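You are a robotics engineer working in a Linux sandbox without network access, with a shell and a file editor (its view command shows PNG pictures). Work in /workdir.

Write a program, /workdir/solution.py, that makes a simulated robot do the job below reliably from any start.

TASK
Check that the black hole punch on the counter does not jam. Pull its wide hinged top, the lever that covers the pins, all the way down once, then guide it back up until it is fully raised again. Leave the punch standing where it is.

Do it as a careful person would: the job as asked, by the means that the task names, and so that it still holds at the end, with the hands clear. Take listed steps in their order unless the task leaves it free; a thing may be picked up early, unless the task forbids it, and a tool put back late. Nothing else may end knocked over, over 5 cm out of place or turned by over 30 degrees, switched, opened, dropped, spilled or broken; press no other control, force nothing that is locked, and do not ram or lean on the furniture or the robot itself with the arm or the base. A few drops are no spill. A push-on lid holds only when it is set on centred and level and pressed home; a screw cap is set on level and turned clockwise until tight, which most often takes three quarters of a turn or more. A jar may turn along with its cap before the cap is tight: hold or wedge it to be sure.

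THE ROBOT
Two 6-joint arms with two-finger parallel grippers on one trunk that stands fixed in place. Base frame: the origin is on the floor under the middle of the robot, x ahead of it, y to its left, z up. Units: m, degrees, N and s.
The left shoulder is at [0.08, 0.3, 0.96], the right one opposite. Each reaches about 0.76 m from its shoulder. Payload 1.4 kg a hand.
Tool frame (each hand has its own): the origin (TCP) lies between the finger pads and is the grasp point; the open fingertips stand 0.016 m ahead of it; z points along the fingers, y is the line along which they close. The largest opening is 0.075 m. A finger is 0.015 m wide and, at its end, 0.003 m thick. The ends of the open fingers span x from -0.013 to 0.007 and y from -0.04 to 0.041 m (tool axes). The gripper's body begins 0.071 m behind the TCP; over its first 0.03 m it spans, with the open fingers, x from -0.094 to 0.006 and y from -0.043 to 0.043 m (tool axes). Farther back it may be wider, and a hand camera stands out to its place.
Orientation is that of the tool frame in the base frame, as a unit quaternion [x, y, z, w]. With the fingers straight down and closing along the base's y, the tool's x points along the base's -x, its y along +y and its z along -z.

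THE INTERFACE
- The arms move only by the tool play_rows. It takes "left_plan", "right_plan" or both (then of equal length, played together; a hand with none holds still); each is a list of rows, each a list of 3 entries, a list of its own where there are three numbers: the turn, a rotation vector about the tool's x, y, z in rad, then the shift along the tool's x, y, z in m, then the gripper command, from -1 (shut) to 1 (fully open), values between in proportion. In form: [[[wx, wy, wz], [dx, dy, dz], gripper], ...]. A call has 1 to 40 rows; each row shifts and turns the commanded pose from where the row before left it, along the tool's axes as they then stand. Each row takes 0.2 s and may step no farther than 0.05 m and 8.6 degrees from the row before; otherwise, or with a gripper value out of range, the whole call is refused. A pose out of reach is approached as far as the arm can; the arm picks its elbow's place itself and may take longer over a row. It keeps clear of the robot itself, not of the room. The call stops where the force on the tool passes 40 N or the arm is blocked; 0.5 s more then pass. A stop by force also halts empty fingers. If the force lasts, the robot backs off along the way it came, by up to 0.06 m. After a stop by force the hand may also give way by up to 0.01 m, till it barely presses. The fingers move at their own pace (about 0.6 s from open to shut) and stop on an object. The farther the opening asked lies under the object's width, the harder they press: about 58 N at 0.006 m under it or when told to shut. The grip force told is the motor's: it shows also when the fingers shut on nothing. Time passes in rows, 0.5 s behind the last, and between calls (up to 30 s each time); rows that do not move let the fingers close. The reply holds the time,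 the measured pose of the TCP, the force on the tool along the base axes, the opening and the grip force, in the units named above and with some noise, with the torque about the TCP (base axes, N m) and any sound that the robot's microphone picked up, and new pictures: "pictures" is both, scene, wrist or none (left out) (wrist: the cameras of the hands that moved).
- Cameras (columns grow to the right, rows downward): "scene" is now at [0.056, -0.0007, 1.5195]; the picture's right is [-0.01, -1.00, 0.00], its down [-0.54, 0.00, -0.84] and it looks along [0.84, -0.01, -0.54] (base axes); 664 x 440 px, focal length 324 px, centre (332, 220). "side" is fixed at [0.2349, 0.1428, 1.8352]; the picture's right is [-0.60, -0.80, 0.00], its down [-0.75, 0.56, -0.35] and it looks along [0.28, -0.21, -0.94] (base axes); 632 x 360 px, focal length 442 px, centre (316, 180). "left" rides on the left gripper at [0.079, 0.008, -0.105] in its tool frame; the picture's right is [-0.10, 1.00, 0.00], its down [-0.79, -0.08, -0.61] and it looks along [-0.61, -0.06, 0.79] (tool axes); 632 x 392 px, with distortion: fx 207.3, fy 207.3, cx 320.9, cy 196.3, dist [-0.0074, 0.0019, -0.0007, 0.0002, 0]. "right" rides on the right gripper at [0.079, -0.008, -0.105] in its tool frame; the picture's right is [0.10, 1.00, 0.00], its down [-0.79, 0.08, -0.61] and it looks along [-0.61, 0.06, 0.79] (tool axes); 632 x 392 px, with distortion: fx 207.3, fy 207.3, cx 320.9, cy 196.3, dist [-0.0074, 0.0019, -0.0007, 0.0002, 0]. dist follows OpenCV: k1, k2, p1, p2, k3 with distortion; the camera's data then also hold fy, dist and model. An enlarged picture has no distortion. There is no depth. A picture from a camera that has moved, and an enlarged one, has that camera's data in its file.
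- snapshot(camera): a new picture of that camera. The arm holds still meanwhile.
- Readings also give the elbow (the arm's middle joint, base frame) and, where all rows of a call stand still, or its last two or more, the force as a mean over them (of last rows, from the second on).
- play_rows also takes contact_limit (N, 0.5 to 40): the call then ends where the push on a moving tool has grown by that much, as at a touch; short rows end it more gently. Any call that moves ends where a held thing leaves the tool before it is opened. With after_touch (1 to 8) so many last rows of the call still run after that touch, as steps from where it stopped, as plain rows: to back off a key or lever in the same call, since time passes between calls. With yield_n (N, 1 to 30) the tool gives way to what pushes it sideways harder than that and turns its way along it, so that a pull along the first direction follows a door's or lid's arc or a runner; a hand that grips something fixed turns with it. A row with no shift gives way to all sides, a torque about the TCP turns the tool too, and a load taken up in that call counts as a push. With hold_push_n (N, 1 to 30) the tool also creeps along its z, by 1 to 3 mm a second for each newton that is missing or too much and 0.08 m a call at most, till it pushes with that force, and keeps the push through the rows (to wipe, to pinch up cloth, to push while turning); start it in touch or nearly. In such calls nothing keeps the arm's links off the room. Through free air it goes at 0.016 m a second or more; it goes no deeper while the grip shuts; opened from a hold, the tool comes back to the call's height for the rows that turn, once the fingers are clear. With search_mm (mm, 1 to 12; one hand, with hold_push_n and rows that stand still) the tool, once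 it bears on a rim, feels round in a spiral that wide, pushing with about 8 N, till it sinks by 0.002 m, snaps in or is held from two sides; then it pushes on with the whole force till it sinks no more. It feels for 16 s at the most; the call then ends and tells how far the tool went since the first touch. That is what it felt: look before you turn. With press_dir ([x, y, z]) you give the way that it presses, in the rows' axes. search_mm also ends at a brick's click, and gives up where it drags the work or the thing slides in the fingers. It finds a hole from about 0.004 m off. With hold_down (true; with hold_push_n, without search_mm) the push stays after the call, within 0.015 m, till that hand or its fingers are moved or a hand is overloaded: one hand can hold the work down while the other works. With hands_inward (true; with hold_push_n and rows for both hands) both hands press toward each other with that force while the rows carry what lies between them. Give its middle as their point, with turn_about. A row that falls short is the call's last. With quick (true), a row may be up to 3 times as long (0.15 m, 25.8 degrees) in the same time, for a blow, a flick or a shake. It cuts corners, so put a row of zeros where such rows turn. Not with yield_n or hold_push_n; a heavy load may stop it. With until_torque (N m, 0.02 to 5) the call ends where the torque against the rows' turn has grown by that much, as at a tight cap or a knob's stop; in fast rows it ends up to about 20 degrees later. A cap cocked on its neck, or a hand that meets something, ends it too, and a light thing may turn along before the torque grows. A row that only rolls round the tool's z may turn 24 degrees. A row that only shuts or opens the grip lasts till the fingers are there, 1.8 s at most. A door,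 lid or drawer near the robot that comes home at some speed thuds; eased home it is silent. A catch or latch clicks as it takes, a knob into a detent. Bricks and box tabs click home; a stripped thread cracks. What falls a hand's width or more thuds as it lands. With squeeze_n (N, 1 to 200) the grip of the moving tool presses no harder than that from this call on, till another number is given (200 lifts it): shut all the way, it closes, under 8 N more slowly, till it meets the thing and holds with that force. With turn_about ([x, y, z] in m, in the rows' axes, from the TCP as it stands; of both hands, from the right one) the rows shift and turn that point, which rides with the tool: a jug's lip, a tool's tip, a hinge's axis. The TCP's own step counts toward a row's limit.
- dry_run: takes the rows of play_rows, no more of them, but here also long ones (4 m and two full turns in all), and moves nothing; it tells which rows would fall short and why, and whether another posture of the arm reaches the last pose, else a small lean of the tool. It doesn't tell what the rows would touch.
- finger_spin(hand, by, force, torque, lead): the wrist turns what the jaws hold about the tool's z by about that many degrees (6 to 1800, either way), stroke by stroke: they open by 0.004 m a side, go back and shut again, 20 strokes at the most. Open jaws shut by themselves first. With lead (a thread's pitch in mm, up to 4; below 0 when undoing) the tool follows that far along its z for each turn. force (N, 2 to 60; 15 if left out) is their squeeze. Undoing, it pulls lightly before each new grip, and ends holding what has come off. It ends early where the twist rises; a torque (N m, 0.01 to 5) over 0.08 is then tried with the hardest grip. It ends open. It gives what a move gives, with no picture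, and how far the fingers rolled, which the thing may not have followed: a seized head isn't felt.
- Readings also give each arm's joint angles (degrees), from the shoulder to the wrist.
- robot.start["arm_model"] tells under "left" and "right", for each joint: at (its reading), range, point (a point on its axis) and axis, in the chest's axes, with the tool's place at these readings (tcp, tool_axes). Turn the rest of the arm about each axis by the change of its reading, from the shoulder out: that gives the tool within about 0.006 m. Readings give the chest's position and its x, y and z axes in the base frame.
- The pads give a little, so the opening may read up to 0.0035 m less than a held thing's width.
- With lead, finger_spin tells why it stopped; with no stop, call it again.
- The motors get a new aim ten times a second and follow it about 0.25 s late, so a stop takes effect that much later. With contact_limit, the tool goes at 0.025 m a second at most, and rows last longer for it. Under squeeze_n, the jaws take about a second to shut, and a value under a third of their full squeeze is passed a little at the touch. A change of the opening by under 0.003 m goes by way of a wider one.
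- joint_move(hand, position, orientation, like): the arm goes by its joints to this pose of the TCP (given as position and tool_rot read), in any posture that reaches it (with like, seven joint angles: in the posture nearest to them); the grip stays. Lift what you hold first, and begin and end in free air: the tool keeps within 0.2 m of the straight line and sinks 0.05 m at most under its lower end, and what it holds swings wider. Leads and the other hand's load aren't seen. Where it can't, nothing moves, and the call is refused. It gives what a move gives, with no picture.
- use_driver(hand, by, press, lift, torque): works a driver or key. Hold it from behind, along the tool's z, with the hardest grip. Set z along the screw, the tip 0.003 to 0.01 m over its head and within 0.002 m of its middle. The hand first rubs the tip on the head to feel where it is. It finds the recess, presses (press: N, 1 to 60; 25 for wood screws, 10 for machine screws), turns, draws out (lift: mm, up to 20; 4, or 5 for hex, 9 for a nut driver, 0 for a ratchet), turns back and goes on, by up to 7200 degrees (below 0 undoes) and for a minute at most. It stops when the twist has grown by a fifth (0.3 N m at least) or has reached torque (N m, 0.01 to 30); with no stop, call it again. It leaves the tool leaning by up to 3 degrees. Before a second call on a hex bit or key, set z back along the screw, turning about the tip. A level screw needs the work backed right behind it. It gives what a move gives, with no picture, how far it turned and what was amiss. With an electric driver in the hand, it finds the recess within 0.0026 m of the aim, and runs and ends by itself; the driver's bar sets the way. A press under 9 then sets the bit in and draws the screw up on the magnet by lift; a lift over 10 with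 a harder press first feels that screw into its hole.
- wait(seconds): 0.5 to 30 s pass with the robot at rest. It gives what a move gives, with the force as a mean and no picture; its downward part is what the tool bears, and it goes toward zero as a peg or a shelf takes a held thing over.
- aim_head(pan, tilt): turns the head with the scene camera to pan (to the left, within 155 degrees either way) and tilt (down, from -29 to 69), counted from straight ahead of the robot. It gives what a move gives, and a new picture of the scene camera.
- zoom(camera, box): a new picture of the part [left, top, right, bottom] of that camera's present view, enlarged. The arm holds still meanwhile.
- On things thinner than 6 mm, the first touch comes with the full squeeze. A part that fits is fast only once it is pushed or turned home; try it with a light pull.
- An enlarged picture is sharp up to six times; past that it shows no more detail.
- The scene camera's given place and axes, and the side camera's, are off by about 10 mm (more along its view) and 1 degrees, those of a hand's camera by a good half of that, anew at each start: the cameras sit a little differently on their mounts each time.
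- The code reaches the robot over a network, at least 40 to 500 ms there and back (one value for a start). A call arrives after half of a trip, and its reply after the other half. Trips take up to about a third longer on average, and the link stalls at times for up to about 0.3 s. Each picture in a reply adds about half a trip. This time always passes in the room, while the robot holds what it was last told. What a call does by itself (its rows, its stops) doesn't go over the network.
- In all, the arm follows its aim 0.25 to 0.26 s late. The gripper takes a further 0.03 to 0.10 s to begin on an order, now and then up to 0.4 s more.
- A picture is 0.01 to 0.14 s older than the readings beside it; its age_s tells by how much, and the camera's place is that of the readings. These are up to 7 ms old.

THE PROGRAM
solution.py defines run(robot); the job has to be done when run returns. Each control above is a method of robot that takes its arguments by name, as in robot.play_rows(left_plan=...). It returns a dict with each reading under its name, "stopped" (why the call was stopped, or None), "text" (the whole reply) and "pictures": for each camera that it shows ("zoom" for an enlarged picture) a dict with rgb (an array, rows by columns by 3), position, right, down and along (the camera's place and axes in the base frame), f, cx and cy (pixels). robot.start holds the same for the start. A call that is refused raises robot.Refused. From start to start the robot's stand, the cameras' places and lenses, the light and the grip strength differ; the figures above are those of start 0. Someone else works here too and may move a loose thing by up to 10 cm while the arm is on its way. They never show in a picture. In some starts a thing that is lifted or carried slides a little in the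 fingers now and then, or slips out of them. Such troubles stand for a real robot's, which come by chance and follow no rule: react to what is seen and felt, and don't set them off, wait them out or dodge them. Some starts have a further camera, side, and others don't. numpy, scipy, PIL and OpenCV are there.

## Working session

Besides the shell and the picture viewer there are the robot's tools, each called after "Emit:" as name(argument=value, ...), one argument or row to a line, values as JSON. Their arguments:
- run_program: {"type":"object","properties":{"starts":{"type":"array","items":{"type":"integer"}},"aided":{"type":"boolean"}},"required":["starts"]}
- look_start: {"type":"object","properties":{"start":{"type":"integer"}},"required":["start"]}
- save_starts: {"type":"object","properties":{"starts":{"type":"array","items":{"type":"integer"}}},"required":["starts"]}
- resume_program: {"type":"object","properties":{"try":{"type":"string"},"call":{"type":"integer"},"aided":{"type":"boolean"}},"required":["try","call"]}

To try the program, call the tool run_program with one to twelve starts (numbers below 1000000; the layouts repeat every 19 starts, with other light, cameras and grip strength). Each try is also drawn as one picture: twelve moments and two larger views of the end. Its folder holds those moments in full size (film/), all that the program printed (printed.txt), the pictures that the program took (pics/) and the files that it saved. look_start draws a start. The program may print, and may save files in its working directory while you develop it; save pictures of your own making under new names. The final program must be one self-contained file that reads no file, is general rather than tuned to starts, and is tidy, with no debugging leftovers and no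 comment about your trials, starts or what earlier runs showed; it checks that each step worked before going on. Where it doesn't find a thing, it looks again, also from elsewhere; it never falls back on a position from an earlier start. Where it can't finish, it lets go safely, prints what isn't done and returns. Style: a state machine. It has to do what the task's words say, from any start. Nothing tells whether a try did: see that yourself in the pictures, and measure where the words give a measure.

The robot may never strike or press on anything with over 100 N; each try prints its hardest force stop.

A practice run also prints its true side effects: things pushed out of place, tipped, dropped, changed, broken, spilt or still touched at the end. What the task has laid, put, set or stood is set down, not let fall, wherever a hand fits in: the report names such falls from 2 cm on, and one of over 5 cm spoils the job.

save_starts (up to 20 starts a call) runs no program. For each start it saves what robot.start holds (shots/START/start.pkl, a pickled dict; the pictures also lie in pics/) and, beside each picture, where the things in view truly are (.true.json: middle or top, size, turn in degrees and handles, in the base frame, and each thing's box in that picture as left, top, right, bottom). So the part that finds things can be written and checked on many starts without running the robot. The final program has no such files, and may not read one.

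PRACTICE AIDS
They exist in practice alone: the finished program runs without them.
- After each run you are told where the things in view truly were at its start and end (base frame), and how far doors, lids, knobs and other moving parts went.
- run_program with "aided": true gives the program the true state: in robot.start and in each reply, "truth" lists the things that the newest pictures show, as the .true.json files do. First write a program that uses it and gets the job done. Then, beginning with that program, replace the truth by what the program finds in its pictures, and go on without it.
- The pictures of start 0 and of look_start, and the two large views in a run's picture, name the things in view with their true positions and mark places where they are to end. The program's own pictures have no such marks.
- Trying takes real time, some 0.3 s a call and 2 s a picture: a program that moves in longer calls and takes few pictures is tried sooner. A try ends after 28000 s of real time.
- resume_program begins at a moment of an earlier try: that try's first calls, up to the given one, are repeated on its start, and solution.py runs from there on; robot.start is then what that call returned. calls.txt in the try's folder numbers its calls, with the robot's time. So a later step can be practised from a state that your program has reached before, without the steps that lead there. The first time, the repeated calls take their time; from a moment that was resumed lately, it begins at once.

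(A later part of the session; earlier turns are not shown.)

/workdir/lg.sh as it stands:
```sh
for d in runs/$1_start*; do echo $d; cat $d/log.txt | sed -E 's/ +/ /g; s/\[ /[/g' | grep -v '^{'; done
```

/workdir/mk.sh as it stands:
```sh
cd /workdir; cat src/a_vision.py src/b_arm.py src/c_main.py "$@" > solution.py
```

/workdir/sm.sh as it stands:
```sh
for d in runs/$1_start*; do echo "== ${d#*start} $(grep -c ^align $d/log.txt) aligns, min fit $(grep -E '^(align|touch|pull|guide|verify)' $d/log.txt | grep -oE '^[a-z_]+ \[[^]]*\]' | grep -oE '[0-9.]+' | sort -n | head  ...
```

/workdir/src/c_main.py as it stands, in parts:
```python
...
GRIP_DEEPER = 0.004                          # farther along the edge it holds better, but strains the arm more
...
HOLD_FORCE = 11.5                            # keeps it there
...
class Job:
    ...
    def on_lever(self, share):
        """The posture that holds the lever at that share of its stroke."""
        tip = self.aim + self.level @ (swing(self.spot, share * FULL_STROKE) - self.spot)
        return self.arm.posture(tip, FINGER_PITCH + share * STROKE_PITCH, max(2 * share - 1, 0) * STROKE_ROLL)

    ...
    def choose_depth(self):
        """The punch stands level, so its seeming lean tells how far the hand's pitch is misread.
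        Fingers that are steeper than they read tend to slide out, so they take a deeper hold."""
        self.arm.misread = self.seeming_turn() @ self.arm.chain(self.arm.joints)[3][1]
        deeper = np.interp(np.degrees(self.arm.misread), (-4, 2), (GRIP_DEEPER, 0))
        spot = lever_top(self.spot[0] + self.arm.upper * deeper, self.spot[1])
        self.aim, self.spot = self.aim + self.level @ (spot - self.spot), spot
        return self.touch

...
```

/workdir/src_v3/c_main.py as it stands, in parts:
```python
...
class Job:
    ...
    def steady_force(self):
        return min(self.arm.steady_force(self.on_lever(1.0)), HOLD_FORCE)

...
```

```bash
cd /workdir && bash lg.sh 044 | grep -v ^align | cut -c1-170
```

```text
runs/044_start2002
zoom 1.0 [731.4 43.4 903. ] [0.2 -0.2 0. -0.1] from [735.5 44.7 901.4]
x -36.0
touch [0.99] [-0. 0.9 4.6] seen -0.4 -0.0 right q [24 59 34 38 91 91] tilt [1.1 -1.9 1.9] dz 10 
grip w 0.0212
pull [0.95] [-1.5 17.1 -12.6] seen 13.6 13.8 F10.9 Fm 16.5 ex 38 pos 104 w 0.0215 slip [-1.5 24.1 4.1] 
try_again [0.98] [4. 4.8 1.9] seen 0.7 -0.0 F0.0 Fm 2.8 ex -4 pos 7 w 0.0278 slip [4. 5.3 2.7] 
>> try_again
>> start_over
zoom 1.0 [732.1 43.8 903.2] [0.1 -0.2 0.1 -0.1] from [737.7 44.6 900.5]
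x -36.1
touch [0.99] [-3.2 -1.9 4.2] seen 0.3 0.2 right q [22 57 34 42 90 90] tilt [0.6 -2. 1.5] dz 10 
touch [0.99] [1.8 -0.1 4. ] seen 0.3 -0.0 right q [22 59 32 42 90 90] tilt [0.6 -2. 1.4] dz 11 
grip w 0.0223
pull [0.94] [1. -3.5 -14.8] seen 15.8 16.0 F11.2 Fm 12.8 ex 47 pos 98 w 0.0235 THUD slip [1. 4.2 4.5] 
guide_up [0.97] [1.2 1.9 3.2] seen 0.4 -0.0 F0.0 Fm 2.6 ex -7 pos 3 w 0.0302 slip [1.2 2.2 3.7] 
verify [0.97] [-19.3 -6.3 49.5] seen -0.2 -0.0 moved [1.3 4. 0.5] 
cpu 4.9
runs/044_start2010
zoom 1.0 [675.8 18.3 905.7] [-0.3 0.1 -0.6 -0.2] from [677. 19.1 900.7]
x -39.0
touch [0.98] [1. -2.8 6. ] seen -0.7 -0.0 right q [24 48 58 30 92 92] tilt [-1.5 5.5 -2. ] dz -27 
touch [0.98] [1.8 0.3 5.5] seen -0.6 -0.0 right q [25 49 57 30 93 93] tilt [-1.5 5.5 -2.2] dz -27 
grip w 0.0207
pull [0.96] [0.9 17.7 -10.6] seen 12.2 12.3 F11.5 Fm 13.6 ex 39 pos 94 w 0.0222 slip [0.9 24. 4.1] 
try_again [0.98] [-0.9 10.4 2.7] seen -0.5 -0.0 F0.0 Fm 3.4 ex -2 pos 11 w 0.0289 slip [-1. 10.1 2.2] 
>> try_again
>> start_over
zoom 0.99 [680.5 21.4 905.5] [-2.4 0. -0.4 -0.3] from [684.1 22.4 902.2]
x -39.0
touch [0.98] [1.2 5.1 3.8] seen -0.2 0.3 right q [24 47 59 29 94 94] tilt [-3.9 5.6 -1.9] dz -28 
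touch [0.9] [-1.2 1.4 4.4] seen -0.0 0.5 right q [23 46 61 28 93 93] tilt [-3.8 5.6 -1.8] dz -29 
grip w 0.0166
pull [0.97] [-6.9 -7.2 -12.8] seen 15.6 16.0 F11.5 Fm 16.9 ex 14 pos 82 w 0.0144 THUD slip [-6.5 0.4 6.3] 
guide_up [0.99] [0.9 -0.4 5.6] seen -0.3 -0.0 F0.0 Fm 1.9 ex -3 pos 5 w 0.0204 slip [0.9 -0.6 5.3] 
verify [0.99] [-13.1 -8.5 50.1] seen 0.2 -0.0 moved [-2.7 -0.1 -0.8] 
cpu 4.5
```

```bash
cd /workdir && python - <<'EOF'
def rep(a,b):
    global s
    assert s.count(a)==1,(s.count(a),a)
    s=s.replace(a,b)
p='src/c_main.py'; s=open(p).read()
rep('''        """The punch stands level, so its seeming lean tells how far the hand's pitch is misread.
        Fingers that are steeper than they read tend to slide out, so they take a deeper hold."""
''','''        """Takes a deeper hold as far as the arm has force to spare. That depends on how far the
        hand's pitch is misread, which shows as a seeming lean of the level punch."""
''')
rep('deeper = np.interp(np.degrees(self.arm.misread), (-4, 2), (GRIP_DEEPER, 0))','deeper = np.interp(self.arm.steady_force(self.on_lever(1.0)) - HOLD_FORCE, (-1.5, 0.5), (0, GRIP_DEEPER))')
open(p,'w').write(s)
EOF
bash mk.sh devlog.py
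```

```text
(no output)
```

Emit:
run_program(
  starts=[3001,3002,3003,3004,3005,3006,3007,3008,3009,3012,3015,3018],
)

```text
start 3001: the program ran to its end; ended at 45 s after 15 calls; force stops 0; side effects: none; picture: runs/045_start3001/film.png
truly, at the start (base frame, m): hole punch lever middle [0.67, -0.03, 0.968], turned to -0.0 degrees (shut 0.0, open 16.0); kitchen scale tare button middle [0.622, -0.325, 0.929], slid to -0.0 (shut 0.0, open 0.002); marker pen middle [0.648, 0.33, 0.919], turned -20.0 degrees; kitchen scale middle [0.708, -0.27, 0.919], turned -90.0 degrees; button middle [0.648, -0.55, 0.912], turned 0.0 degrees; wire handle middle [0.77, 0.178, 0.935], turned to 0.0 degrees (shut 0.0, open 155.0); backing card middle [0.678, 0.58, 0.91], turned -85.0 degrees; hole punch middle [0.67, -0.02, 0.929], turned 0.0 degrees; clip jaw middle [0.784, 0.196, 0.935], turned to -0.0 degrees (shut 0.0, open 38.0); binder clip middle [0.791, 0.194, 0.935], turned 80.0 degrees; top right counter drawer middle [0.774, -0.493, 0.778], slid to 0.0 (shut 0.0, open 0.475)
truly, at the end (base frame, m): hole punch lever middle [0.672, -0.029, 0.968], turned to -0.0 degrees (shut 0.0, open 16.0); kitchen scale tare button middle [0.622, -0.325, 0.929], slid to -0.0 (shut 0.0, open 0.002); marker pen middle [0.648, 0.33, 0.919], turned -20.0 degrees; kitchen scale middle [0.708, -0.27, 0.919], turned -90.0 degrees; button middle [0.648, -0.55, 0.912], turned 0.0 degrees; wire handle middle [0.77, 0.178, 0.935], turned to 0.0 degrees (shut 0.0, open 155.0); backing card middle [0.678, 0.58, 0.91], turned -85.0 degrees; clip jaw middle [0.784, 0.196, 0.935], turned to -0.0 degrees (shut 0.0, open 38.0); hole punch middle [0.672, -0.018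, 0.929], turned 0.0 degrees; binder clip middle [0.791, 0.194, 0.935], turned 80.0 degrees; wire handle middle [0.805, 0.172, 0.935], turned to 0.0 degrees (shut 0.0, open 155.0)
truly, parts that move: hole punch lever turns from 0 (shut) to 16 (open) degrees: -0 at the start, -0 to 16 on the way, -0 at the end; kitchen scale tare button slides from 0 (shut) to 2 (open) mm: -0 at the start, -0 to -0 on the way, -0 at the end; wire handle turns from 0 (shut) to 155 (open) degrees: 0 at the start, 0 to 0 on the way, 0 at the end; clip jaw turns from 0 (shut) to 38 (open) degrees: -0 at the start, -0 to -0 on the way, -0 at the end; top right counter drawer slides from 0 (shut) to 475 (open) mm: 0 at the start, 0 to 0 on the way, 0 at the end; wire handle turns from 0 (shut) to 155 (open) degrees: 0 at the start, 0 to 0 on the way, 0 at the end; wire handle turns from 0 (shut) to 155 (open) degrees: 0 at the start, 0 to 0 on the way, 0 at the end
The lever went all the way down and is fully raised again: the punch does not jam.

start 3002: the program ran to its end; ended at 54 s after 15 calls; force stops 0; side effects: none; picture: runs/045_start3002/film.png
truly, at the start (base frame, m): hole punch lever middle [0.67, 0.02, 0.968], turned to -0.0 degrees (shut 0.0, open 16.0); kitchen scale tare button middle [0.622, -0.275, 0.929], slid to -0.0 (shut 0.0, open 0.002); marker pen middle [0.648, 0.38, 0.919], turned -20.0 degrees; kitchen scale middle [0.708, -0.22, 0.919], turned -90.0 degrees; button middle [0.648, -0.5, 0.912], turned 0.0 degrees; hole punch middle [0.67, 0.03, 0.929], turned 0.0 degrees; wire handle middle [0.77, 0.228, 0.935], turned to 0.0 degrees (shut 0.0, open 155.0); clip jaw middle [0.784, 0.246, 0.935], turned to -0.0 degrees (shut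 0.0, open 38.0); binder clip middle [0.791, 0.244, 0.935], turned 80.0 degrees; top right counter drawer middle [0.774, -0.443, 0.778], slid to 0.0 (shut 0.0, open 0.475); wire handle middle [0.805, 0.222, 0.935], turned to 0.0 degrees (shut 0.0, open 155.0); backing card middle [0.678, 0.63, 0.91], turned -85.0 degrees; thread spool middle [0.668, -0.65, 0.931], turned 0.0 degrees; small bowl middle [0.818, -0.44, 0.945], turned 0.0 degrees; right counter cupboard door middle [0.577, 0.148, 0.51], turned to 0.0 degrees (shut 0.0, open 94.0)
truly, at the end (base frame, m): hole punch lever middle [0.676, 0.023, 0.968], turned to -0.0 degrees (shut 0.0, open 16.0); kitchen scale tare button middle [0.622, -0.275, 0.929], slid to -0.0 (shut 0.0, open 0.002); marker pen middle [0.648, 0.38, 0.919], turned -20.0 degrees; kitchen scale middle [0.708, -0.22, 0.919], turned -90.0 degrees; button middle [0.648, -0.5, 0.912], turned 0.0 degrees; hole punch middle [0.676, 0.033, 0.929], turned 1.0 degrees; wire handle middle [0.77, 0.228, 0.935], turned to 0.0 degrees (shut 0.0, open 155.0); clip jaw middle [0.784, 0.246, 0.935], turned to -0.0 degrees (shut 0.0, open 38.0); binder clip middle [0.791, 0.244, 0.935], turned 80.0 degrees; wire handle middle [0.805, 0.222, 0.935], turned to 0.0 degrees (shut 0.0, open 155.0); backing card middle [0.678, 0.63, 0.91], turned -85.0 degrees; small bowl middle [0.818, -0.44, 0.945], turned 0.0 degrees; right counter cupboard door middle [0.577, 0.148, 0.51], turned to 0.0 degrees (shut 0.0, open 94.0); thread spool middle [0.668, -0.65, 0.931], turned 0.0 degrees
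truly, parts that move: hole punch lever turns from 0 (shut) to 16 (open) degrees: -0 at the start, -0 to 15.8 on the way, -0 at the end; kitchen scale tare button slides from 0 (shut) to 2 (open) mm: -0 at the start, -0 to -0 on the way, -0 at the end; wire handle turns from 0 (shut) to 155 (open) degrees: 0 at the start, 0 to 0 on the way, 0 at the end; clip jaw turns from 0 (shut) to 38 (open) degrees: -0 at the start, -0 to -0 on the way, -0 at the end; top right counter drawer slides from 0 (shut) to 475 (open) mm: 0 at the start, 0 to 0 on the way, 0 at the end; wire handle turns from 0 (shut) to 155 (open) degrees: 0 at the start, 0 to 0 on the way, 0 at the end; right counter cupboard door turns from 0 (shut) to 94 (open) degrees: 0 at the start, 0 to 0 on the way, 0 at the end
The lever went all the way down and is fully raised again: the punch does not jam.

start 3003: the program ran to its end; ended at 55 s after 17 calls; force stops 0; side effects: none; picture: runs/045_start3003/film.png
truly, at the start (base frame, m): hole punch lever middle [0.72, 0.02, 0.968], turned to -0.0 degrees (shut 0.0, open 16.0); kitchen scale tare button middle [0.672, -0.275, 0.929], slid to -0.0 (shut 0.0, open 0.002); marker pen middle [0.698, 0.38, 0.919], turned -20.0 degrees; button middle [0.698, -0.5, 0.912], turned 0.0 degrees; kitchen scale middle [0.758, -0.22, 0.919], turned -90.0 degrees; hole punch middle [0.72, 0.03, 0.929], turned 0.0 degrees; wire handle middle [0.82, 0.228, 0.935], turned to 0.0 degrees (shut 0.0, open 155.0); clip jaw middle [0.834, 0.246, 0.935], turned to -0.0 degrees (shut 0.0, open 38.0)
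truly, at the end (base frame, m): hole punch lever middle [0.722, 0.022, 0.968], turned to -0.0 degrees (shut 0.0, open 16.0); kitchen scale tare button middle [0.672, -0.275, 0.929], slid to -0.0 (shut 0.0, open 0.002); marker pen middle [0.698, 0.38, 0.919], turned -20.0 degrees; kitchen scale middle [0.758, -0.22, 0.919], turned -90.0 degrees; button middle [0.698, -0.5, 0.912], turned 0.0 degrees; hole punch middle [0.722, 0.033, 0.929], turned 0.0 degrees; wire handle middle [0.82, 0.228, 0.935], turned to 0.0 degrees (shut 0.0, open 155.0); clip jaw middle [0.834, 0.246, 0.935], turned to -0.0 degrees (shut 0.0, open 38.0)
truly, parts that move: hole punch lever turns from 0 (shut) to 16 (open) degrees: -0 at the start, -0 to 16 on the way, -0 at the end; kitchen scale tare button slides from 0 (shut) to 2 (open) mm: -0 at the start, -0 to -0 on the way, -0 at the end; wire handle turns from 0 (shut) to 155 (open) degrees: 0 at the start, 0 to 0 on the way, 0 at the end; clip jaw turns from 0 (shut) to 38 (open) degrees: -0 at the start, -0 to -0 on the way, -0 at the end; wire handle turns from 0 (shut) to 155 (open) degrees: 0 at the start, 0 to 0 on the way, 0 at the end; wire handle turns from 0 (shut) to 155 (open) degrees: 0 at the start, 0 to 0 on the way, 0 at the end
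The lever went all the way down and is fully raised again: the punch does not jam.

start 3004: the program ran to its end; ended at 52 s after 17 calls; force stops 0; side effects: none; picture: runs/045_start3004/film.png
truly, at the start (base frame, m): hole punch lever middle [0.67, -0.03, 0.968], turned to -0.0 degrees (shut 0.0, open 16.0); kitchen scale tare button middle [0.622, -0.325, 0.929], slid to -0.0 (shut 0.0, open 0.002); marker pen middle [0.648, 0.33, 0.919], turned -20.0 degrees; kitchen scale middle [0.708, -0.27, 0.919], turned -90.0 degrees; button middle [0.648, -0.55, 0.912], turned 0.0 degrees; wire handle middle [0.77, 0.178, 0.935], turned to 0.0 degrees (shut 0.0, open 155.0); backing card middle [0.678, 0.58, 0.91], turned -85.0 degrees; hole punch middle [0.67, -0.02, 0.929], turned 0.0 degrees; clip jaw middle [0.784, 0.196, 0.935], turned to -0.0 degrees (shut 0.0, open 38.0); binder clip middle [0.791, 0.194, 0.935], turned 80.0 degrees; top right counter drawer middle [0.774, -0.493, 0.778], slid to 0.0 (shut 0.0, open 0.475)
truly, at the end (base frame, m): hole punch lever middle [0.673, -0.028, 0.968], turned to -0.0 degrees (shut 0.0, open 16.0); kitchen scale tare button middle [0.622, -0.325, 0.929], slid to -0.0 (shut 0.0, open 0.002); marker pen middle [0.648, 0.33, 0.919], turned -20.0 degrees; kitchen scale middle [0.708, -0.27, 0.919], turned -90.0 degrees; button middle [0.648, -0.55, 0.912], turned 0.0 degrees; wire handle middle [0.77, 0.178, 0.935], turned to 0.0 degrees (shut 0.0, open 155.0); backing card middle [0.678, 0.58, 0.91], turned -85.0 degrees; clip jaw middle [0.784, 0.196, 0.935], turned to -0.0 degrees (shut 0.0, open 38.0); hole punch middle [0.673, -0.018, 0.929], turned -2.0 degrees; binder clip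 middle [0.791, 0.194, 0.935], turned 80.0 degrees; wire handle middle [0.805, 0.172, 0.935], turned to 0.0 degrees (shut 0.0, open 155.0)
truly, parts that move: hole punch lever turns from 0 (shut) to 16 (open) degrees: -0 at the start, -0 to 16 on the way, -0 at the end; kitchen scale tare button slides from 0 (shut) to 2 (open) mm: -0 at the start, -0 to -0 on the way, -0 at the end; wire handle turns from 0 (shut) to 155 (open) degrees: 0 at the start, 0 to 0 on the way, 0 at the end; clip jaw turns from 0 (shut) to 38 (open) degrees: -0 at the start, -0 to -0 on the way, -0 at the end; top right counter drawer slides from 0 (shut) to 475 (open) mm: 0 at the start, 0 to 0 on the way, 0 at the end; wire handle turns from 0 (shut) to 155 (open) degrees: 0 at the start, 0 to 0 on the way, 0 at the end; wire handle turns from 0 (shut) to 155 (open) degrees: 0 at the start, 0 to 0 on the way, 0 at the end
The lever went all the way down and is fully raised again: the punch does not jam.

start 3005: the program ran to its end; ended at 54 s after 20 calls; force stops 0; side effects: none; picture: runs/045_start3005/film.png
truly, at the start (base frame, m): hole punch lever middle [0.67, 0.02, 0.968], turned to -0.0 degrees (shut 0.0, open 16.0); kitchen scale tare button middle [0.622, -0.275, 0.929], slid to -0.0 (shut 0.0, open 0.002); marker pen middle [0.648, 0.38, 0.919], turned -20.0 degrees; kitchen scale middle [0.708, -0.22, 0.919], turned -90.0 degrees; button middle [0.648, -0.5, 0.912], turned 0.0 degrees; hole punch middle [0.67, 0.03, 0.929], turned 0.0 degrees; wire handle middle [0.77, 0.228, 0.935], turned to 0.0 degrees (shut 0.0, open 155.0); clip jaw middle [0.784, 0.246, 0.935], turned to -0.0 degrees (shut 0.0, open 38.0); binder clip middle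 [0.791, 0.244, 0.935], turned 80.0 degrees; wire handle middle [0.805, 0.222, 0.935], turned to 0.0 degrees (shut 0.0, open 155.0); top right counter drawer middle [0.774, -0.443, 0.778], slid to 0.0 (shut 0.0, open 0.475); backing card middle [0.678, 0.63, 0.91], turned -85.0 degrees; right counter cupboard door middle [0.577, 0.148, 0.51], turned to 0.0 degrees (shut 0.0, open 94.0); thread spool middle [0.668, -0.65, 0.931], turned 0.0 degrees; small bowl middle [0.818, -0.44, 0.945], turned 0.0 degrees
truly, at the end (base frame, m): hole punch lever middle [0.673, 0.023, 0.968], turned to -0.0 degrees (shut 0.0, open 16.0); kitchen scale tare button middle [0.622, -0.275, 0.929], slid to -0.0 (shut 0.0, open 0.002); marker pen middle [0.648, 0.38, 0.919], turned -20.0 degrees; kitchen scale middle [0.708, -0.22, 0.919], turned -90.0 degrees; button middle [0.648, -0.5, 0.912], turned 0.0 degrees; hole punch middle [0.673, 0.034, 0.929], turned 0.0 degrees; wire handle middle [0.77, 0.228, 0.935], turned to 0.0 degrees (shut 0.0, open 155.0); clip jaw middle [0.784, 0.246, 0.935], turned to -0.0 degrees (shut 0.0, open 38.0); binder clip middle [0.791, 0.244, 0.935], turned 80.0 degrees; wire handle middle [0.805, 0.222, 0.935], turned to 0.0 degrees (shut 0.0, open 155.0); backing card middle [0.678, 0.63, 0.91], turned -85.0 degrees; right counter cupboard door middle [0.577, 0.148, 0.51], turned to 0.0 degrees (shut 0.0, open 94.0); small bowl middle [0.818, -0.44, 0.945], turned 0.0 degrees
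truly, parts that move: hole punch lever turns from 0 (shut) to 16 (open) degrees: -0 at the start, -0 to 16 on the way, -0 at the end; kitchen scale tare button slides from 0 (shut) to 2 (open) mm: -0 at the start, -0 to -0 on the way, -0 at the end; wire handle turns from 0 (shut) to 155 (open) degrees: 0 at the start, 0 to 0 on the way, 0 at the end; clip jaw turns from 0 (shut) to 38 (open) degrees: -0 at the start, -0 to -0 on the way, -0 at the end; wire handle turns from 0 (shut) to 155 (open) degrees: 0 at the start, 0 to 0 on the way, 0 at the end; top right counter drawer slides from 0 (shut) to 475 (open) mm: 0 at the start, 0 to 0 on the way, 0 at the end; right counter cupboard door turns from 0 (shut) to 94 (open) degrees: 0 at the start, 0 to 0 on the way, 0 at the end
The lever went all the way down and is fully raised again: the punch does not jam.

start 3006: the program ran to its end; ended at 49 s after 17 calls; force stops 0; side effects: none; picture: runs/045_start3006/film.png
truly, at the start (base frame, m): hole punch lever middle [0.72, 0.02, 0.968], turned to -0.0 degrees (shut 0.0, open 16.0); kitchen scale tare button middle [0.672, -0.275, 0.929], slid to -0.0 (shut 0.0, open 0.002); marker pen middle [0.698, 0.38, 0.919], turned -20.0 degrees; button middle [0.698, -0.5, 0.912], turned 0.0 degrees; kitchen scale middle [0.758, -0.22, 0.919], turned -90.0 degrees; hole punch middle [0.72, 0.03, 0.929], turned 0.0 degrees; wire handle middle [0.82, 0.228, 0.935], turned to 0.0 degrees (shut 0.0, open 155.0); clip jaw middle [0.834, 0.246, 0.935], turned to -0.0 degrees (shut 0.0, open 38.0)
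truly, at the end (base frame, m): hole punch lever middle [0.721, 0.02, 0.968], turned to -0.0 degrees (shut 0.0, open 16.0); kitchen scale tare button middle [0.672, -0.275, 0.929], slid to -0.0 (shut 0.0, open 0.002); marker pen middle [0.698, 0.38, 0.919], turned -20.0 degrees; button middle [0.698, -0.5, 0.912], turned 0.0 degrees; kitchen scale middle [0.758, -0.22, 0.919], turned -90.0 degrees; hole punch middle [0.721, 0.03, 0.929], turned 0.0 degrees; wire handle middle [0.82, 0.228, 0.935], turned to 0.0 degrees (shut 0.0, open 155.0); clip jaw middle [0.834, 0.246, 0.935], turned to -0.0 degrees (shut 0.0, open 38.0)
truly, parts that move: hole punch lever turns from 0 (shut) to 16 (open) degrees: -0 at the start, -0 to 16 on the way, -0 at the end; kitchen scale tare button slides from 0 (shut) to 2 (open) mm: -0 at the start, -0 to -0 on the way, -0 at the end; wire handle turns from 0 (shut) to 155 (open) degrees: 0 at the start, 0 to 0 on the way, 0 at the end; clip jaw turns from 0 (shut) to 38 (open) degrees: -0 at the start, -0 to -0 on the way, -0 at the end; wire handle turns from 0 (shut) to 155 (open) degrees: 0 at the start, 0 to 0 on the way, 0 at the end; wire handle turns from 0 (shut) to 155 (open) degrees: 0 at the start, 0 to 0 on the way, 0 at the end
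The lever went all the way down and is fully raised again: the punch does not jam.

start 3007: the program ran to its end; ended at 65 s after 21 calls; force stops 0; side effects: none; picture: runs/045_start3007/film.png
truly, at the start (base frame, m): hole punch lever middle [0.67, -0.03, 0.968], turned to -0.0 degrees (shut 0.0, open 16.0); kitchen scale tare button middle [0.622, -0.325, 0.929], slid to -0.0 (shut 0.0, open 0.002); marker pen middle [0.648, 0.33, 0.919], turned -20.0 degrees; kitchen scale middle [0.708, -0.27, 0.919], turned -90.0 degrees; button middle [0.648, -0.55, 0.912], turned 0.0 degrees; wire handle middle [0.77, 0.178, 0.935], turned to 0.0 degrees (shut 0.0, open 155.0); backing card middle [0.678, 0.58, 0.91], turned -85.0 degrees; hole punch middle [0.67, -0.02, 0.929], turned 0.0 degrees; clip jaw middle [0.784, 0.196, 0.935], turned to -0.0 degrees (shut 0.0, open 38.0); binder clip middle [0.791, 0.194, 0.935], turned 80.0 degrees; wire handle middle [0.805, 0.172, 0.935], turned to 0.0 degrees (shut 0.0, open 155.0); top right counter drawer middle [0.774, -0.493, 0.778], slid to 0.0 (shut 0.0, open 0.475)
truly, at the end (base frame, m): hole punch lever middle [0.673, -0.026, 0.968], turned to -0.0 degrees (shut 0.0, open 16.0); kitchen scale tare button middle [0.622, -0.325, 0.929], slid to -0.0 (shut 0.0, open 0.002); marker pen middle [0.648, 0.33, 0.919], turned -20.0 degrees; kitchen scale middle [0.708, -0.27, 0.919], turned -90.0 degrees; button middle [0.648, -0.55, 0.912], turned 0.0 degrees; wire handle middle [0.77, 0.178, 0.935], turned to 0.0 degrees (shut 0.0, open 155.0); backing card middle [0.678, 0.58, 0.91], turned -85.0 degrees; clip jaw middle [0.784, 0.196, 0.935], turned to -0.0 degrees (shut 0.0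, open 38.0); hole punch middle [0.673, -0.016, 0.929], turned 1.0 degrees; binder clip middle [0.791, 0.194, 0.935], turned 80.0 degrees; wire handle middle [0.805, 0.172, 0.935], turned to 0.0 degrees (shut 0.0, open 155.0)
truly, parts that move: hole punch lever turns from 0 (shut) to 16 (open) degrees: -0 at the start, -0 to 16 on the way, -0 at the end; kitchen scale tare button slides from 0 (shut) to 2 (open) mm: -0 at the start, -0 to -0 on the way, -0 at the end; wire handle turns from 0 (shut) to 155 (open) degrees: 0 at the start, 0 to 0 on the way, 0 at the end; clip jaw turns from 0 (shut) to 38 (open) degrees: -0 at the start, -0 to -0 on the way, -0 at the end; wire handle turns from 0 (shut) to 155 (open) degrees: 0 at the start, 0 to 0 on the way, 0 at the end; top right counter drawer slides from 0 (shut) to 475 (open) mm: 0 at the start, 0 to 0 on the way, 0 at the end
The lever went all the way down and is fully raised again: the punch does not jam.

start 3008: the program ran to its end; ended at 49 s after 15 calls; force stops 0; side effects: none; picture: runs/045_start3008/film.png
truly, at the start (base frame, m): hole punch lever middle [0.67, 0.02, 0.968], turned to -0.0 degrees (shut 0.0, open 16.0); kitchen scale tare button middle [0.622, -0.275, 0.929], slid to -0.0 (shut 0.0, open 0.002); marker pen middle [0.648, 0.38, 0.919], turned -20.0 degrees; kitchen scale middle [0.708, -0.22, 0.919], turned -90.0 degrees; button middle [0.648, -0.5, 0.912], turned 0.0 degrees; hole punch middle [0.67, 0.03, 0.929], turned 0.0 degrees; wire handle middle [0.77, 0.228, 0.935], turned to 0.0 degrees (shut 0.0, open 155.0); clip jaw middle [0.784, 0.246, 0.935], turned to -0.0 degrees (shut 0.0, open 38.0); binder clip middle [0.791, 0.244, 0.935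], turned 80.0 degrees; wire handle middle [0.805, 0.222, 0.935], turned to 0.0 degrees (shut 0.0, open 155.0); top right counter drawer middle [0.774, -0.443, 0.778], slid to 0.0 (shut 0.0, open 0.475); backing card middle [0.678, 0.63, 0.91], turned -85.0 degrees; right counter cupboard door middle [0.577, 0.148, 0.51], turned to 0.0 degrees (shut 0.0, open 94.0); thread spool middle [0.668, -0.65, 0.931], turned 0.0 degrees; small bowl middle [0.818, -0.44, 0.945], turned 0.0 degrees
truly, at the end (base frame, m): hole punch lever middle [0.672, 0.022, 0.968], turned to -0.0 degrees (shut 0.0, open 16.0); kitchen scale tare button middle [0.622, -0.275, 0.929], slid to -0.0 (shut 0.0, open 0.002); marker pen middle [0.648, 0.38, 0.919], turned -20.0 degrees; kitchen scale middle [0.708, -0.22, 0.919], turned -90.0 degrees; button middle [0.648, -0.5, 0.912], turned 0.0 degrees; hole punch middle [0.672, 0.032, 0.929], turned 0.0 degrees; wire handle middle [0.77, 0.228, 0.935], turned to 0.0 degrees (shut 0.0, open 155.0); clip jaw middle [0.784, 0.246, 0.935], turned to -0.0 degrees (shut 0.0, open 38.0); binder clip middle [0.791, 0.244, 0.935], turned 80.0 degrees; wire handle middle [0.805, 0.222, 0.935], turned to 0.0 degrees (shut 0.0, open 155.0); backing card middle [0.678, 0.63, 0.91], turned -85.0 degrees; small bowl middle [0.818, -0.44, 0.945], turned 0.0 degrees; right counter cupboard door middle [0.577, 0.148, 0.51], turned to 0.0 degrees (shut 0.0, open 94.0); thread spool middle [0.668, -0.65, 0.931], turned 0.0 degrees
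truly, parts that move: hole punch lever turns from 0 (shut) to 16 (open) degrees: -0 at the start, -0 to 16 on the way, -0 at the end; kitchen scale tare button slides from 0 (shut) to 2 (open) mm: -0 at the start, -0 to -0 on the way, -0 at the end; wire handle turns from 0 (shut) to 155 (open) degrees: 0 at the start, 0 to 0 on the way, 0 at the end; clip jaw turns from 0 (shut) to 38 (open) degrees: -0 at the start, -0 to -0 on the way, -0 at the end; wire handle turns from 0 (shut) to 155 (open) degrees: 0 at the start, 0 to 0 on the way, 0 at the end; top right counter drawer slides from 0 (shut) to 475 (open) mm: 0 at the start, 0 to 0 on the way, 0 at the end; right counter cupboard door turns from 0 (shut) to 94 (open) degrees: 0 at the start, 0 to 0 on the way, 0 at the end
The lever went all the way down and is fully raised again: the punch does not jam.

start 3009: the program ran to its end; ended at 56 s after 18 calls; force stops 0; side effects: none; picture: runs/045_start3009/film.png
truly, at the start (base frame, m): hole punch lever middle [0.72, 0.02, 0.968], turned to -0.0 degrees (shut 0.0, open 16.0); kitchen scale tare button middle [0.672, -0.275, 0.929], slid to -0.0 (shut 0.0, open 0.002); marker pen middle [0.698, 0.38, 0.919], turned -20.0 degrees; button middle [0.698, -0.5, 0.912], turned 0.0 degrees; kitchen scale middle [0.758, -0.22, 0.919], turned -90.0 degrees; hole punch middle [0.72, 0.03, 0.929], turned 0.0 degrees; wire handle middle [0.82, 0.228, 0.935], turned to 0.0 degrees (shut 0.0, open 155.0); clip jaw middle [0.834, 0.246, 0.935], turned to -0.0 degrees (shut 0.0, open 38.0)
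truly, at the end (base frame, m): hole punch lever middle [0.722, 0.022, 0.968], turned to -0.0 degrees (shut 0.0, open 16.0); kitchen scale tare button middle [0.672, -0.275, 0.929], slid to -0.0 (shut 0.0, open 0.002); marker pen middle [0.698, 0.38, 0.919], turned -20.0 degrees; button middle [0.698, -0.5, 0.912], turned 0.0 degrees; kitchen scale middle [0.758, -0.22, 0.919], turned -90.0 degrees; hole punch middle [0.722, 0.032, 0.929], turned 0.0 degrees; wire handle middle [0.82, 0.228, 0.935], turned to 0.0 degrees (shut 0.0, open 155.0); clip jaw middle [0.834, 0.246, 0.935], turned to -0.0 degrees (shut 0.0, open 38.0)
truly, parts that move: hole punch lever turns from 0 (shut) to 16 (open) degrees: -0 at the start, -0 to 16 on the way, -0 at the end; kitchen scale tare button slides from 0 (shut) to 2 (open) mm: -0 at the start, -0 to -0 on the way, -0 at the end; wire handle turns from 0 (shut) to 155 (open) degrees: 0 at the start, 0 to 0 on the way, 0 at the end; clip jaw turns from 0 (shut) to 38 (open) degrees: -0 at the start, -0 to -0 on the way, -0 at the end; wire handle turns from 0 (shut) to 155 (open) degrees: 0 at the start, 0 to 0 on the way, 0 at the end; wire handle turns from 0 (shut) to 155 (open) degrees: 0 at the start, 0 to 0 on the way, 0 at the end
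The lever went all the way down and is fully raised again: the punch does not jam.

start 3012: the program ran to its end; ended at 54 s after 15 calls; force stops 0; side effects: none; picture: runs/045_start3012/film.png
truly, at the start (base frame, m): hole punch lever middle [0.72, 0.02, 0.968], turned to -0.0 degrees (shut 0.0, open 16.0); kitchen scale tare button middle [0.672, -0.275, 0.929], slid to -0.0 (shut 0.0, open 0.002); marker pen middle [0.698, 0.38, 0.919], turned -20.0 degrees; button middle [0.698, -0.5, 0.912], turned 0.0 degrees; kitchen scale middle [0.758, -0.22, 0.919], turned -90.0 degrees; hole punch middle [0.72, 0.03, 0.929], turned 0.0 degrees; wire handle middle [0.82, 0.228, 0.935], turned to 0.0 degrees (shut 0.0, open 155.0); clip jaw middle [0.834, 0.246, 0.935], turned to -0.0 degrees (shut 0.0, open 38.0)
truly, at the end (base frame, m): hole punch lever middle [0.724, 0.022, 0.968], turned to -0.0 degrees (shut 0.0, open 16.0); kitchen scale tare button middle [0.672, -0.275, 0.929], slid to -0.0 (shut 0.0, open 0.002); marker pen middle [0.698, 0.38, 0.919], turned -20.0 degrees; button middle [0.698, -0.5, 0.912], turned 0.0 degrees; kitchen scale middle [0.758, -0.22, 0.919], turned -90.0 degrees; hole punch middle [0.724, 0.032, 0.929], turned 0.0 degrees; wire handle middle [0.82, 0.228, 0.935], turned to 0.0 degrees (shut 0.0, open 155.0); clip jaw middle [0.834, 0.246, 0.935], turned to -0.0 degrees (shut 0.0, open 38.0)
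truly, parts that move: hole punch lever turns from 0 (shut) to 16 (open) degrees: -0 at the start, -0 to 15.7 on the way, -0 at the end; kitchen scale tare button slides from 0 (shut) to 2 (open) mm: -0 at the start, -0 to -0 on the way, -0 at the end; wire handle turns from 0 (shut) to 155 (open) degrees: 0 at the start, 0 to 0 on the way, 0 at the end; clip jaw turns from 0 (shut) to 38 (open) degrees: -0 at the start, -0 to -0 on the way, -0 at the end; wire handle turns from 0 (shut) to 155 (open) degrees: 0 at the start, 0 to 0 on the way, 0 at the end; wire handle turns from 0 (shut) to 155 (open) degrees: 0 at the start, 0 to 0 on the way, 0 at the end
The lever went all the way down and is fully raised again: the punch does not jam.

start 3015: the program ran to its end; ended at 50 s after 15 calls; force stops 0; side effects: none; picture: runs/045_start3015/film.png
truly, at the start (base frame, m): hole punch lever middle [0.72, 0.02, 0.968], turned to -0.0 degrees (shut 0.0, open 16.0); kitchen scale tare button middle [0.672, -0.275, 0.929], slid to -0.0 (shut 0.0, open 0.002); marker pen middle [0.698, 0.38, 0.919], turned -20.0 degrees; button middle [0.698, -0.5, 0.912], turned 0.0 degrees; kitchen scale middle [0.758, -0.22, 0.919], turned -90.0 degrees; hole punch middle [0.72, 0.03, 0.929], turned 0.0 degrees; wire handle middle [0.82, 0.228, 0.935], turned to 0.0 degrees (shut 0.0, open 155.0); clip jaw middle [0.834, 0.246, 0.935], turned to -0.0 degrees (shut 0.0, open 38.0)
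truly, at the end (base frame, m): hole punch lever middle [0.723, 0.022, 0.968], turned to -0.0 degrees (shut 0.0, open 16.0); kitchen scale tare button middle [0.672, -0.275, 0.929], slid to -0.0 (shut 0.0, open 0.002); marker pen middle [0.698, 0.38, 0.919], turned -20.0 degrees; button middle [0.698, -0.5, 0.912], turned 0.0 degrees; kitchen scale middle [0.758, -0.22, 0.919], turned -90.0 degrees; hole punch middle [0.724, 0.033, 0.929], turned -2.0 degrees; wire handle middle [0.82, 0.228, 0.935], turned to 0.0 degrees (shut 0.0, open 155.0); clip jaw middle [0.834, 0.246, 0.935], turned to -0.0 degrees (shut 0.0, open 38.0)
truly, parts that move: hole punch lever turns from 0 (shut) to 16 (open) degrees: -0 at the start, -0 to 15.5 on the way, -0 at the end; kitchen scale tare button slides from 0 (shut) to 2 (open) mm: -0 at the start, -0 to -0 on the way, -0 at the end; wire handle turns from 0 (shut) to 155 (open) degrees: 0 at the start, 0 to 0 on the way, 0 at the end; clip jaw turns from 0 (shut) to 38 (open) degrees: -0 at the start, -0 to -0 on the way, -0 at the end; wire handle turns from 0 (shut) to 155 (open) degrees: 0 at the start, 0 to 0 on the way, 0 at the end; wire handle turns from 0 (shut) to 155 (open) degrees: 0 at the start, 0 to 0 on the way, 0 at the end
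The lever went all the way down and is fully raised again: the punch does not jam.

start 3018: the program ran to its end; ended at 46 s after 15 calls; force stops 0; side effects: none; picture: runs/045_start3018/film.png
truly, at the start (base frame, m): hole punch lever middle [0.72, 0.02, 0.968], turned to -0.0 degrees (shut 0.0, open 16.0); kitchen scale tare button middle [0.672, -0.275, 0.929], slid to -0.0 (shut 0.0, open 0.002); marker pen middle [0.698, 0.38, 0.919], turned -20.0 degrees; button middle [0.698, -0.5, 0.912], turned 0.0 degrees; kitchen scale middle [0.758, -0.22, 0.919], turned -90.0 degrees; hole punch middle [0.72, 0.03, 0.929], turned 0.0 degrees; wire handle middle [0.82, 0.228, 0.935], turned to 0.0 degrees (shut 0.0, open 155.0); clip jaw middle [0.834, 0.246, 0.935], turned to -0.0 degrees (shut 0.0, open 38.0)
truly, at the end (base frame, m): hole punch lever middle [0.722, 0.021, 0.968], turned to -0.0 degrees (shut 0.0, open 16.0); kitchen scale tare button middle [0.672, -0.275, 0.929], slid to -0.0 (shut 0.0, open 0.002); marker pen middle [0.698, 0.38, 0.919], turned -20.0 degrees; button middle [0.698, -0.5, 0.912], turned 0.0 degrees; kitchen scale middle [0.758, -0.22, 0.919], turned -90.0 degrees; hole punch middle [0.722, 0.031, 0.929], turned 0.0 degrees; wire handle middle [0.82, 0.228, 0.935], turned to 0.0 degrees (shut 0.0, open 155.0); clip jaw middle [0.834, 0.246, 0.935], turned to -0.0 degrees (shut 0.0, open 38.0)
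truly, parts that move: hole punch lever turns from 0 (shut) to 16 (open) degrees: -0 at the start, -0 to 15.6 on the way, -0 at the end; kitchen scale tare button slides from 0 (shut) to 2 (open) mm: -0 at the start, -0 to -0 on the way, -0 at the end; wire handle turns from 0 (shut) to 155 (open) degrees: 0 at the start, 0 to 0 on the way, 0 at the end; clip jaw turns from 0 (shut) to 38 (open) degrees: -0 at the start, -0 to -0 on the way, -0 at the end; wire handle turns from 0 (shut) to 155 (open) degrees: 0 at the start, 0 to 0 on the way, 0 at the end; wire handle turns from 0 (shut) to 155 (open) degrees: 0 at the start, 0 to 0 on the way, 0 at the end
The lever went all the way down and is fully raised again: the punch does not jam.
```

```bash
cd /workdir && bash sm.sh 045 | cut -c1-420
```

```text
== 3001 3 aligns, min fit 0.94, zoom 0.99
x -35.0 touch [-1.2 1.5 4.5] seen -0.2  tilt [-3.2 4.5 2.5] dz -14  grip w 0.0192 pull seen 15.7 F11.5 Fm 14.0 ex 20 pos 76 w 0.0203 THUD slip [-2.6 1.9 5.4]  guide_up seen 0.1  w 0.0262 slip [2. 1.9 4.7] 
== 3002 3 aligns, min fit 0.96, zoom 0.99
x -35.0 touch [-2.3 -0. 4.6] seen 0.0  tilt [-0.8 -1.7 2.3] dz 12  grip w 0.0188 pull seen 15.7 F11.5 Fm 13.8 ex 24 pos 79 w 0.0156 THUD slip [-7.2 -1.2 6. ]  guide_up seen 0.3  w 0.0212 slip [-4.9 -3. 4.9] 
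== 3003 3 aligns, min fit 0.43, zoom 1.0
x -35.0 touch [-3.1 -0.1 4.1] seen -0.0  tilt [1. -4.1 1.6] dz 21  touch [0.3 -1. 2.9] seen 1.0  tilt [1.2 -4.1 1.7] dz 21  grip w 0.024 pull seen 16.9 F11.2 Fm 15.8 ex 38 pos 101 w 0.0232 THUD slip [0.1 1. 5. ]  guide_up seen -0.1  w 0.0293 slip [2. 3.5 4. ] 
== 3004 5 aligns, min fit 0.92, zoom 0.99
x -35.0 touch [-2.2 1.2 4.8] seen -0.1  tilt [-0.5 5.3 0.6] dz -19  grip w 0.0204 pull seen 17.2 F11.5 Fm 13.8 ex 22 pos 77 w 0.0215 THUD slip [-0.7 0.5 5.1]  guide_up seen -0.3  w 0.0274 slip [2.2 2.2 5.1] 
== 3005 4 aligns, min fit 0.97, zoom 0.99
x -35.0 touch [-3.3 0.8 4.6] seen -0.0  tilt [-1.3 2.3 2.1] dz -6  touch [3. 2.1 2.7] seen 0.9  tilt [-1.1 2.3 2.2] dz -6  touch [1.8 -0.4 3.5] seen 0.6  tilt [-1. 2.4 2.3] dz -5  grip w 0.0167 pull seen 15.8 F11.5 Fm 16.4 ex 13 pos 78 w 0.0177 THUD slip [-6.4 -5.1 4. ]  guide_up seen 0.0  w 0.0231 slip [3.3 -2.4 4.6] 
== 3006 3 aligns, min fit 0.98, zoom 1.0
x -36.0 touch [-2.3 3. 3.6] seen -0.0  tilt [-2.3 0.2 0.5] dz 3  touch [-1.4 2.1 3.9] seen 0.0  tilt [-2.3 0.2 0.5] dz 3  grip w 0.0189 pull seen 15.8 F11.1 Fm 13.5 ex 40 pos 94 w 0.017 THUD slip [-5.4 1.9 5.6]  guide_up seen -0.2  w 0.0229 slip [-0.2 1.1 3.5] 
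== 3007 3 aligns, min fit 0.9, zoom 0.99
x -35.0 touch [-2.3 4.1 4.2] seen -0.2  tilt [1.4 -2. 1.3] dz 5  touch [1.8 -3.9 1.9] seen 1.7  tilt [1.2 -2. 0.7] dz 6  touch [1.9 -5.6 2. ] seen 1.5  tilt [1.5 -2. 0.6] dz 6  touch [0.2 -3.9 1.1] seen 2.0  tilt [1.4 -1.9 0.3] dz 6  grip w 0.0201 pull seen 16.2 F11.5 Fm 15.9 ex 10 pos 74 w 0.0218 THUD slip [-2.2 -3.2 3.9]  guide_up seen 1.0  w 0.0275 slip [3.2 -4.7 4. ] 
== 3008 3 aligns, min fit 0.95, zoom 1.0
x -35.0 touch [-1.5 -1.1 5. ] seen 0.2  tilt [-2. 0.6 -1. ] dz -6  grip w 0.0198 pull seen 15.7 F11.5 Fm 13.6 ex 23 pos 78 w 0.0215 THUD slip [-2.2 -3.4 4.1]  guide_up seen 0.1  w 0.0275 slip [0.6 -3.2 5.2] 
== 3009 2 aligns, min fit 0.94, zoom 1.0
x -35.5 touch [-3.1 3.5 3.4] seen -0.0  tilt [-0.4 -1.1 1.1] dz 9  touch [1.4 4.9 1.7] seen 1.2  tilt [-0.4 -1.1 1.3] dz 10  touch [-1.7 -2.1 3.6] seen 0.7  tilt [-0.3 -1.1 1.4] dz 10  grip w 0.021 pull seen 15.7 F11.2 Fm 15.6 ex 33 pos 95 w 0.021 THUD slip [-2.4 -1.5 4.3]  guide_up seen 0.0  w 0.0273 slip [2.5 -2.7 4.1] 
== 3012 3 aligns, min fit 0.92, zoom 1.0
x -37.2 touch [-0.6 -0.7 4.5] seen -0.2  tilt [0.1 2.6 0.5] dz -15  grip w 0.0178 pull seen 16.3 F10.5 Fm 12.1 ex 40 pos 88 w 0.0214 THUD slip [1. -3.9 3.4]  guide_up seen -0.1  w 0.0278 slip [0.8 -5.5 5. ] 
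== 3015 3 aligns, min fit 0.93, zoom 1.0
x -37.7 touch [-0.1 2.6 5.2] seen -0.1  tilt [-0.2 1.9 -2.8] dz -18  grip w 0.0182 pull seen 14.5 F10.2 Fm 12.8 ex 39 pos 90 w 0.0198 THUD slip [-2.2 3.3 5.4]  guide_up seen -0.0  w 0.0253 slip [-3.1 0.7 6.1] 
== 3018 3 aligns, min fit 0.92, zoom 0.99
x -38.2 touch [-0.3 2.1 4.5] seen -0.4  tilt [-1.7 4.4 2.1] dz -13  grip w 0.0182 pull seen 15.1 F10.0 Fm 14.6 ex 28 pos 87 w 0.0203 THUD slip [-1.8 4.5 4.4]  guide_up seen -0.5  w 0.0259 slip [-2.3 1.1 4.3] 
```

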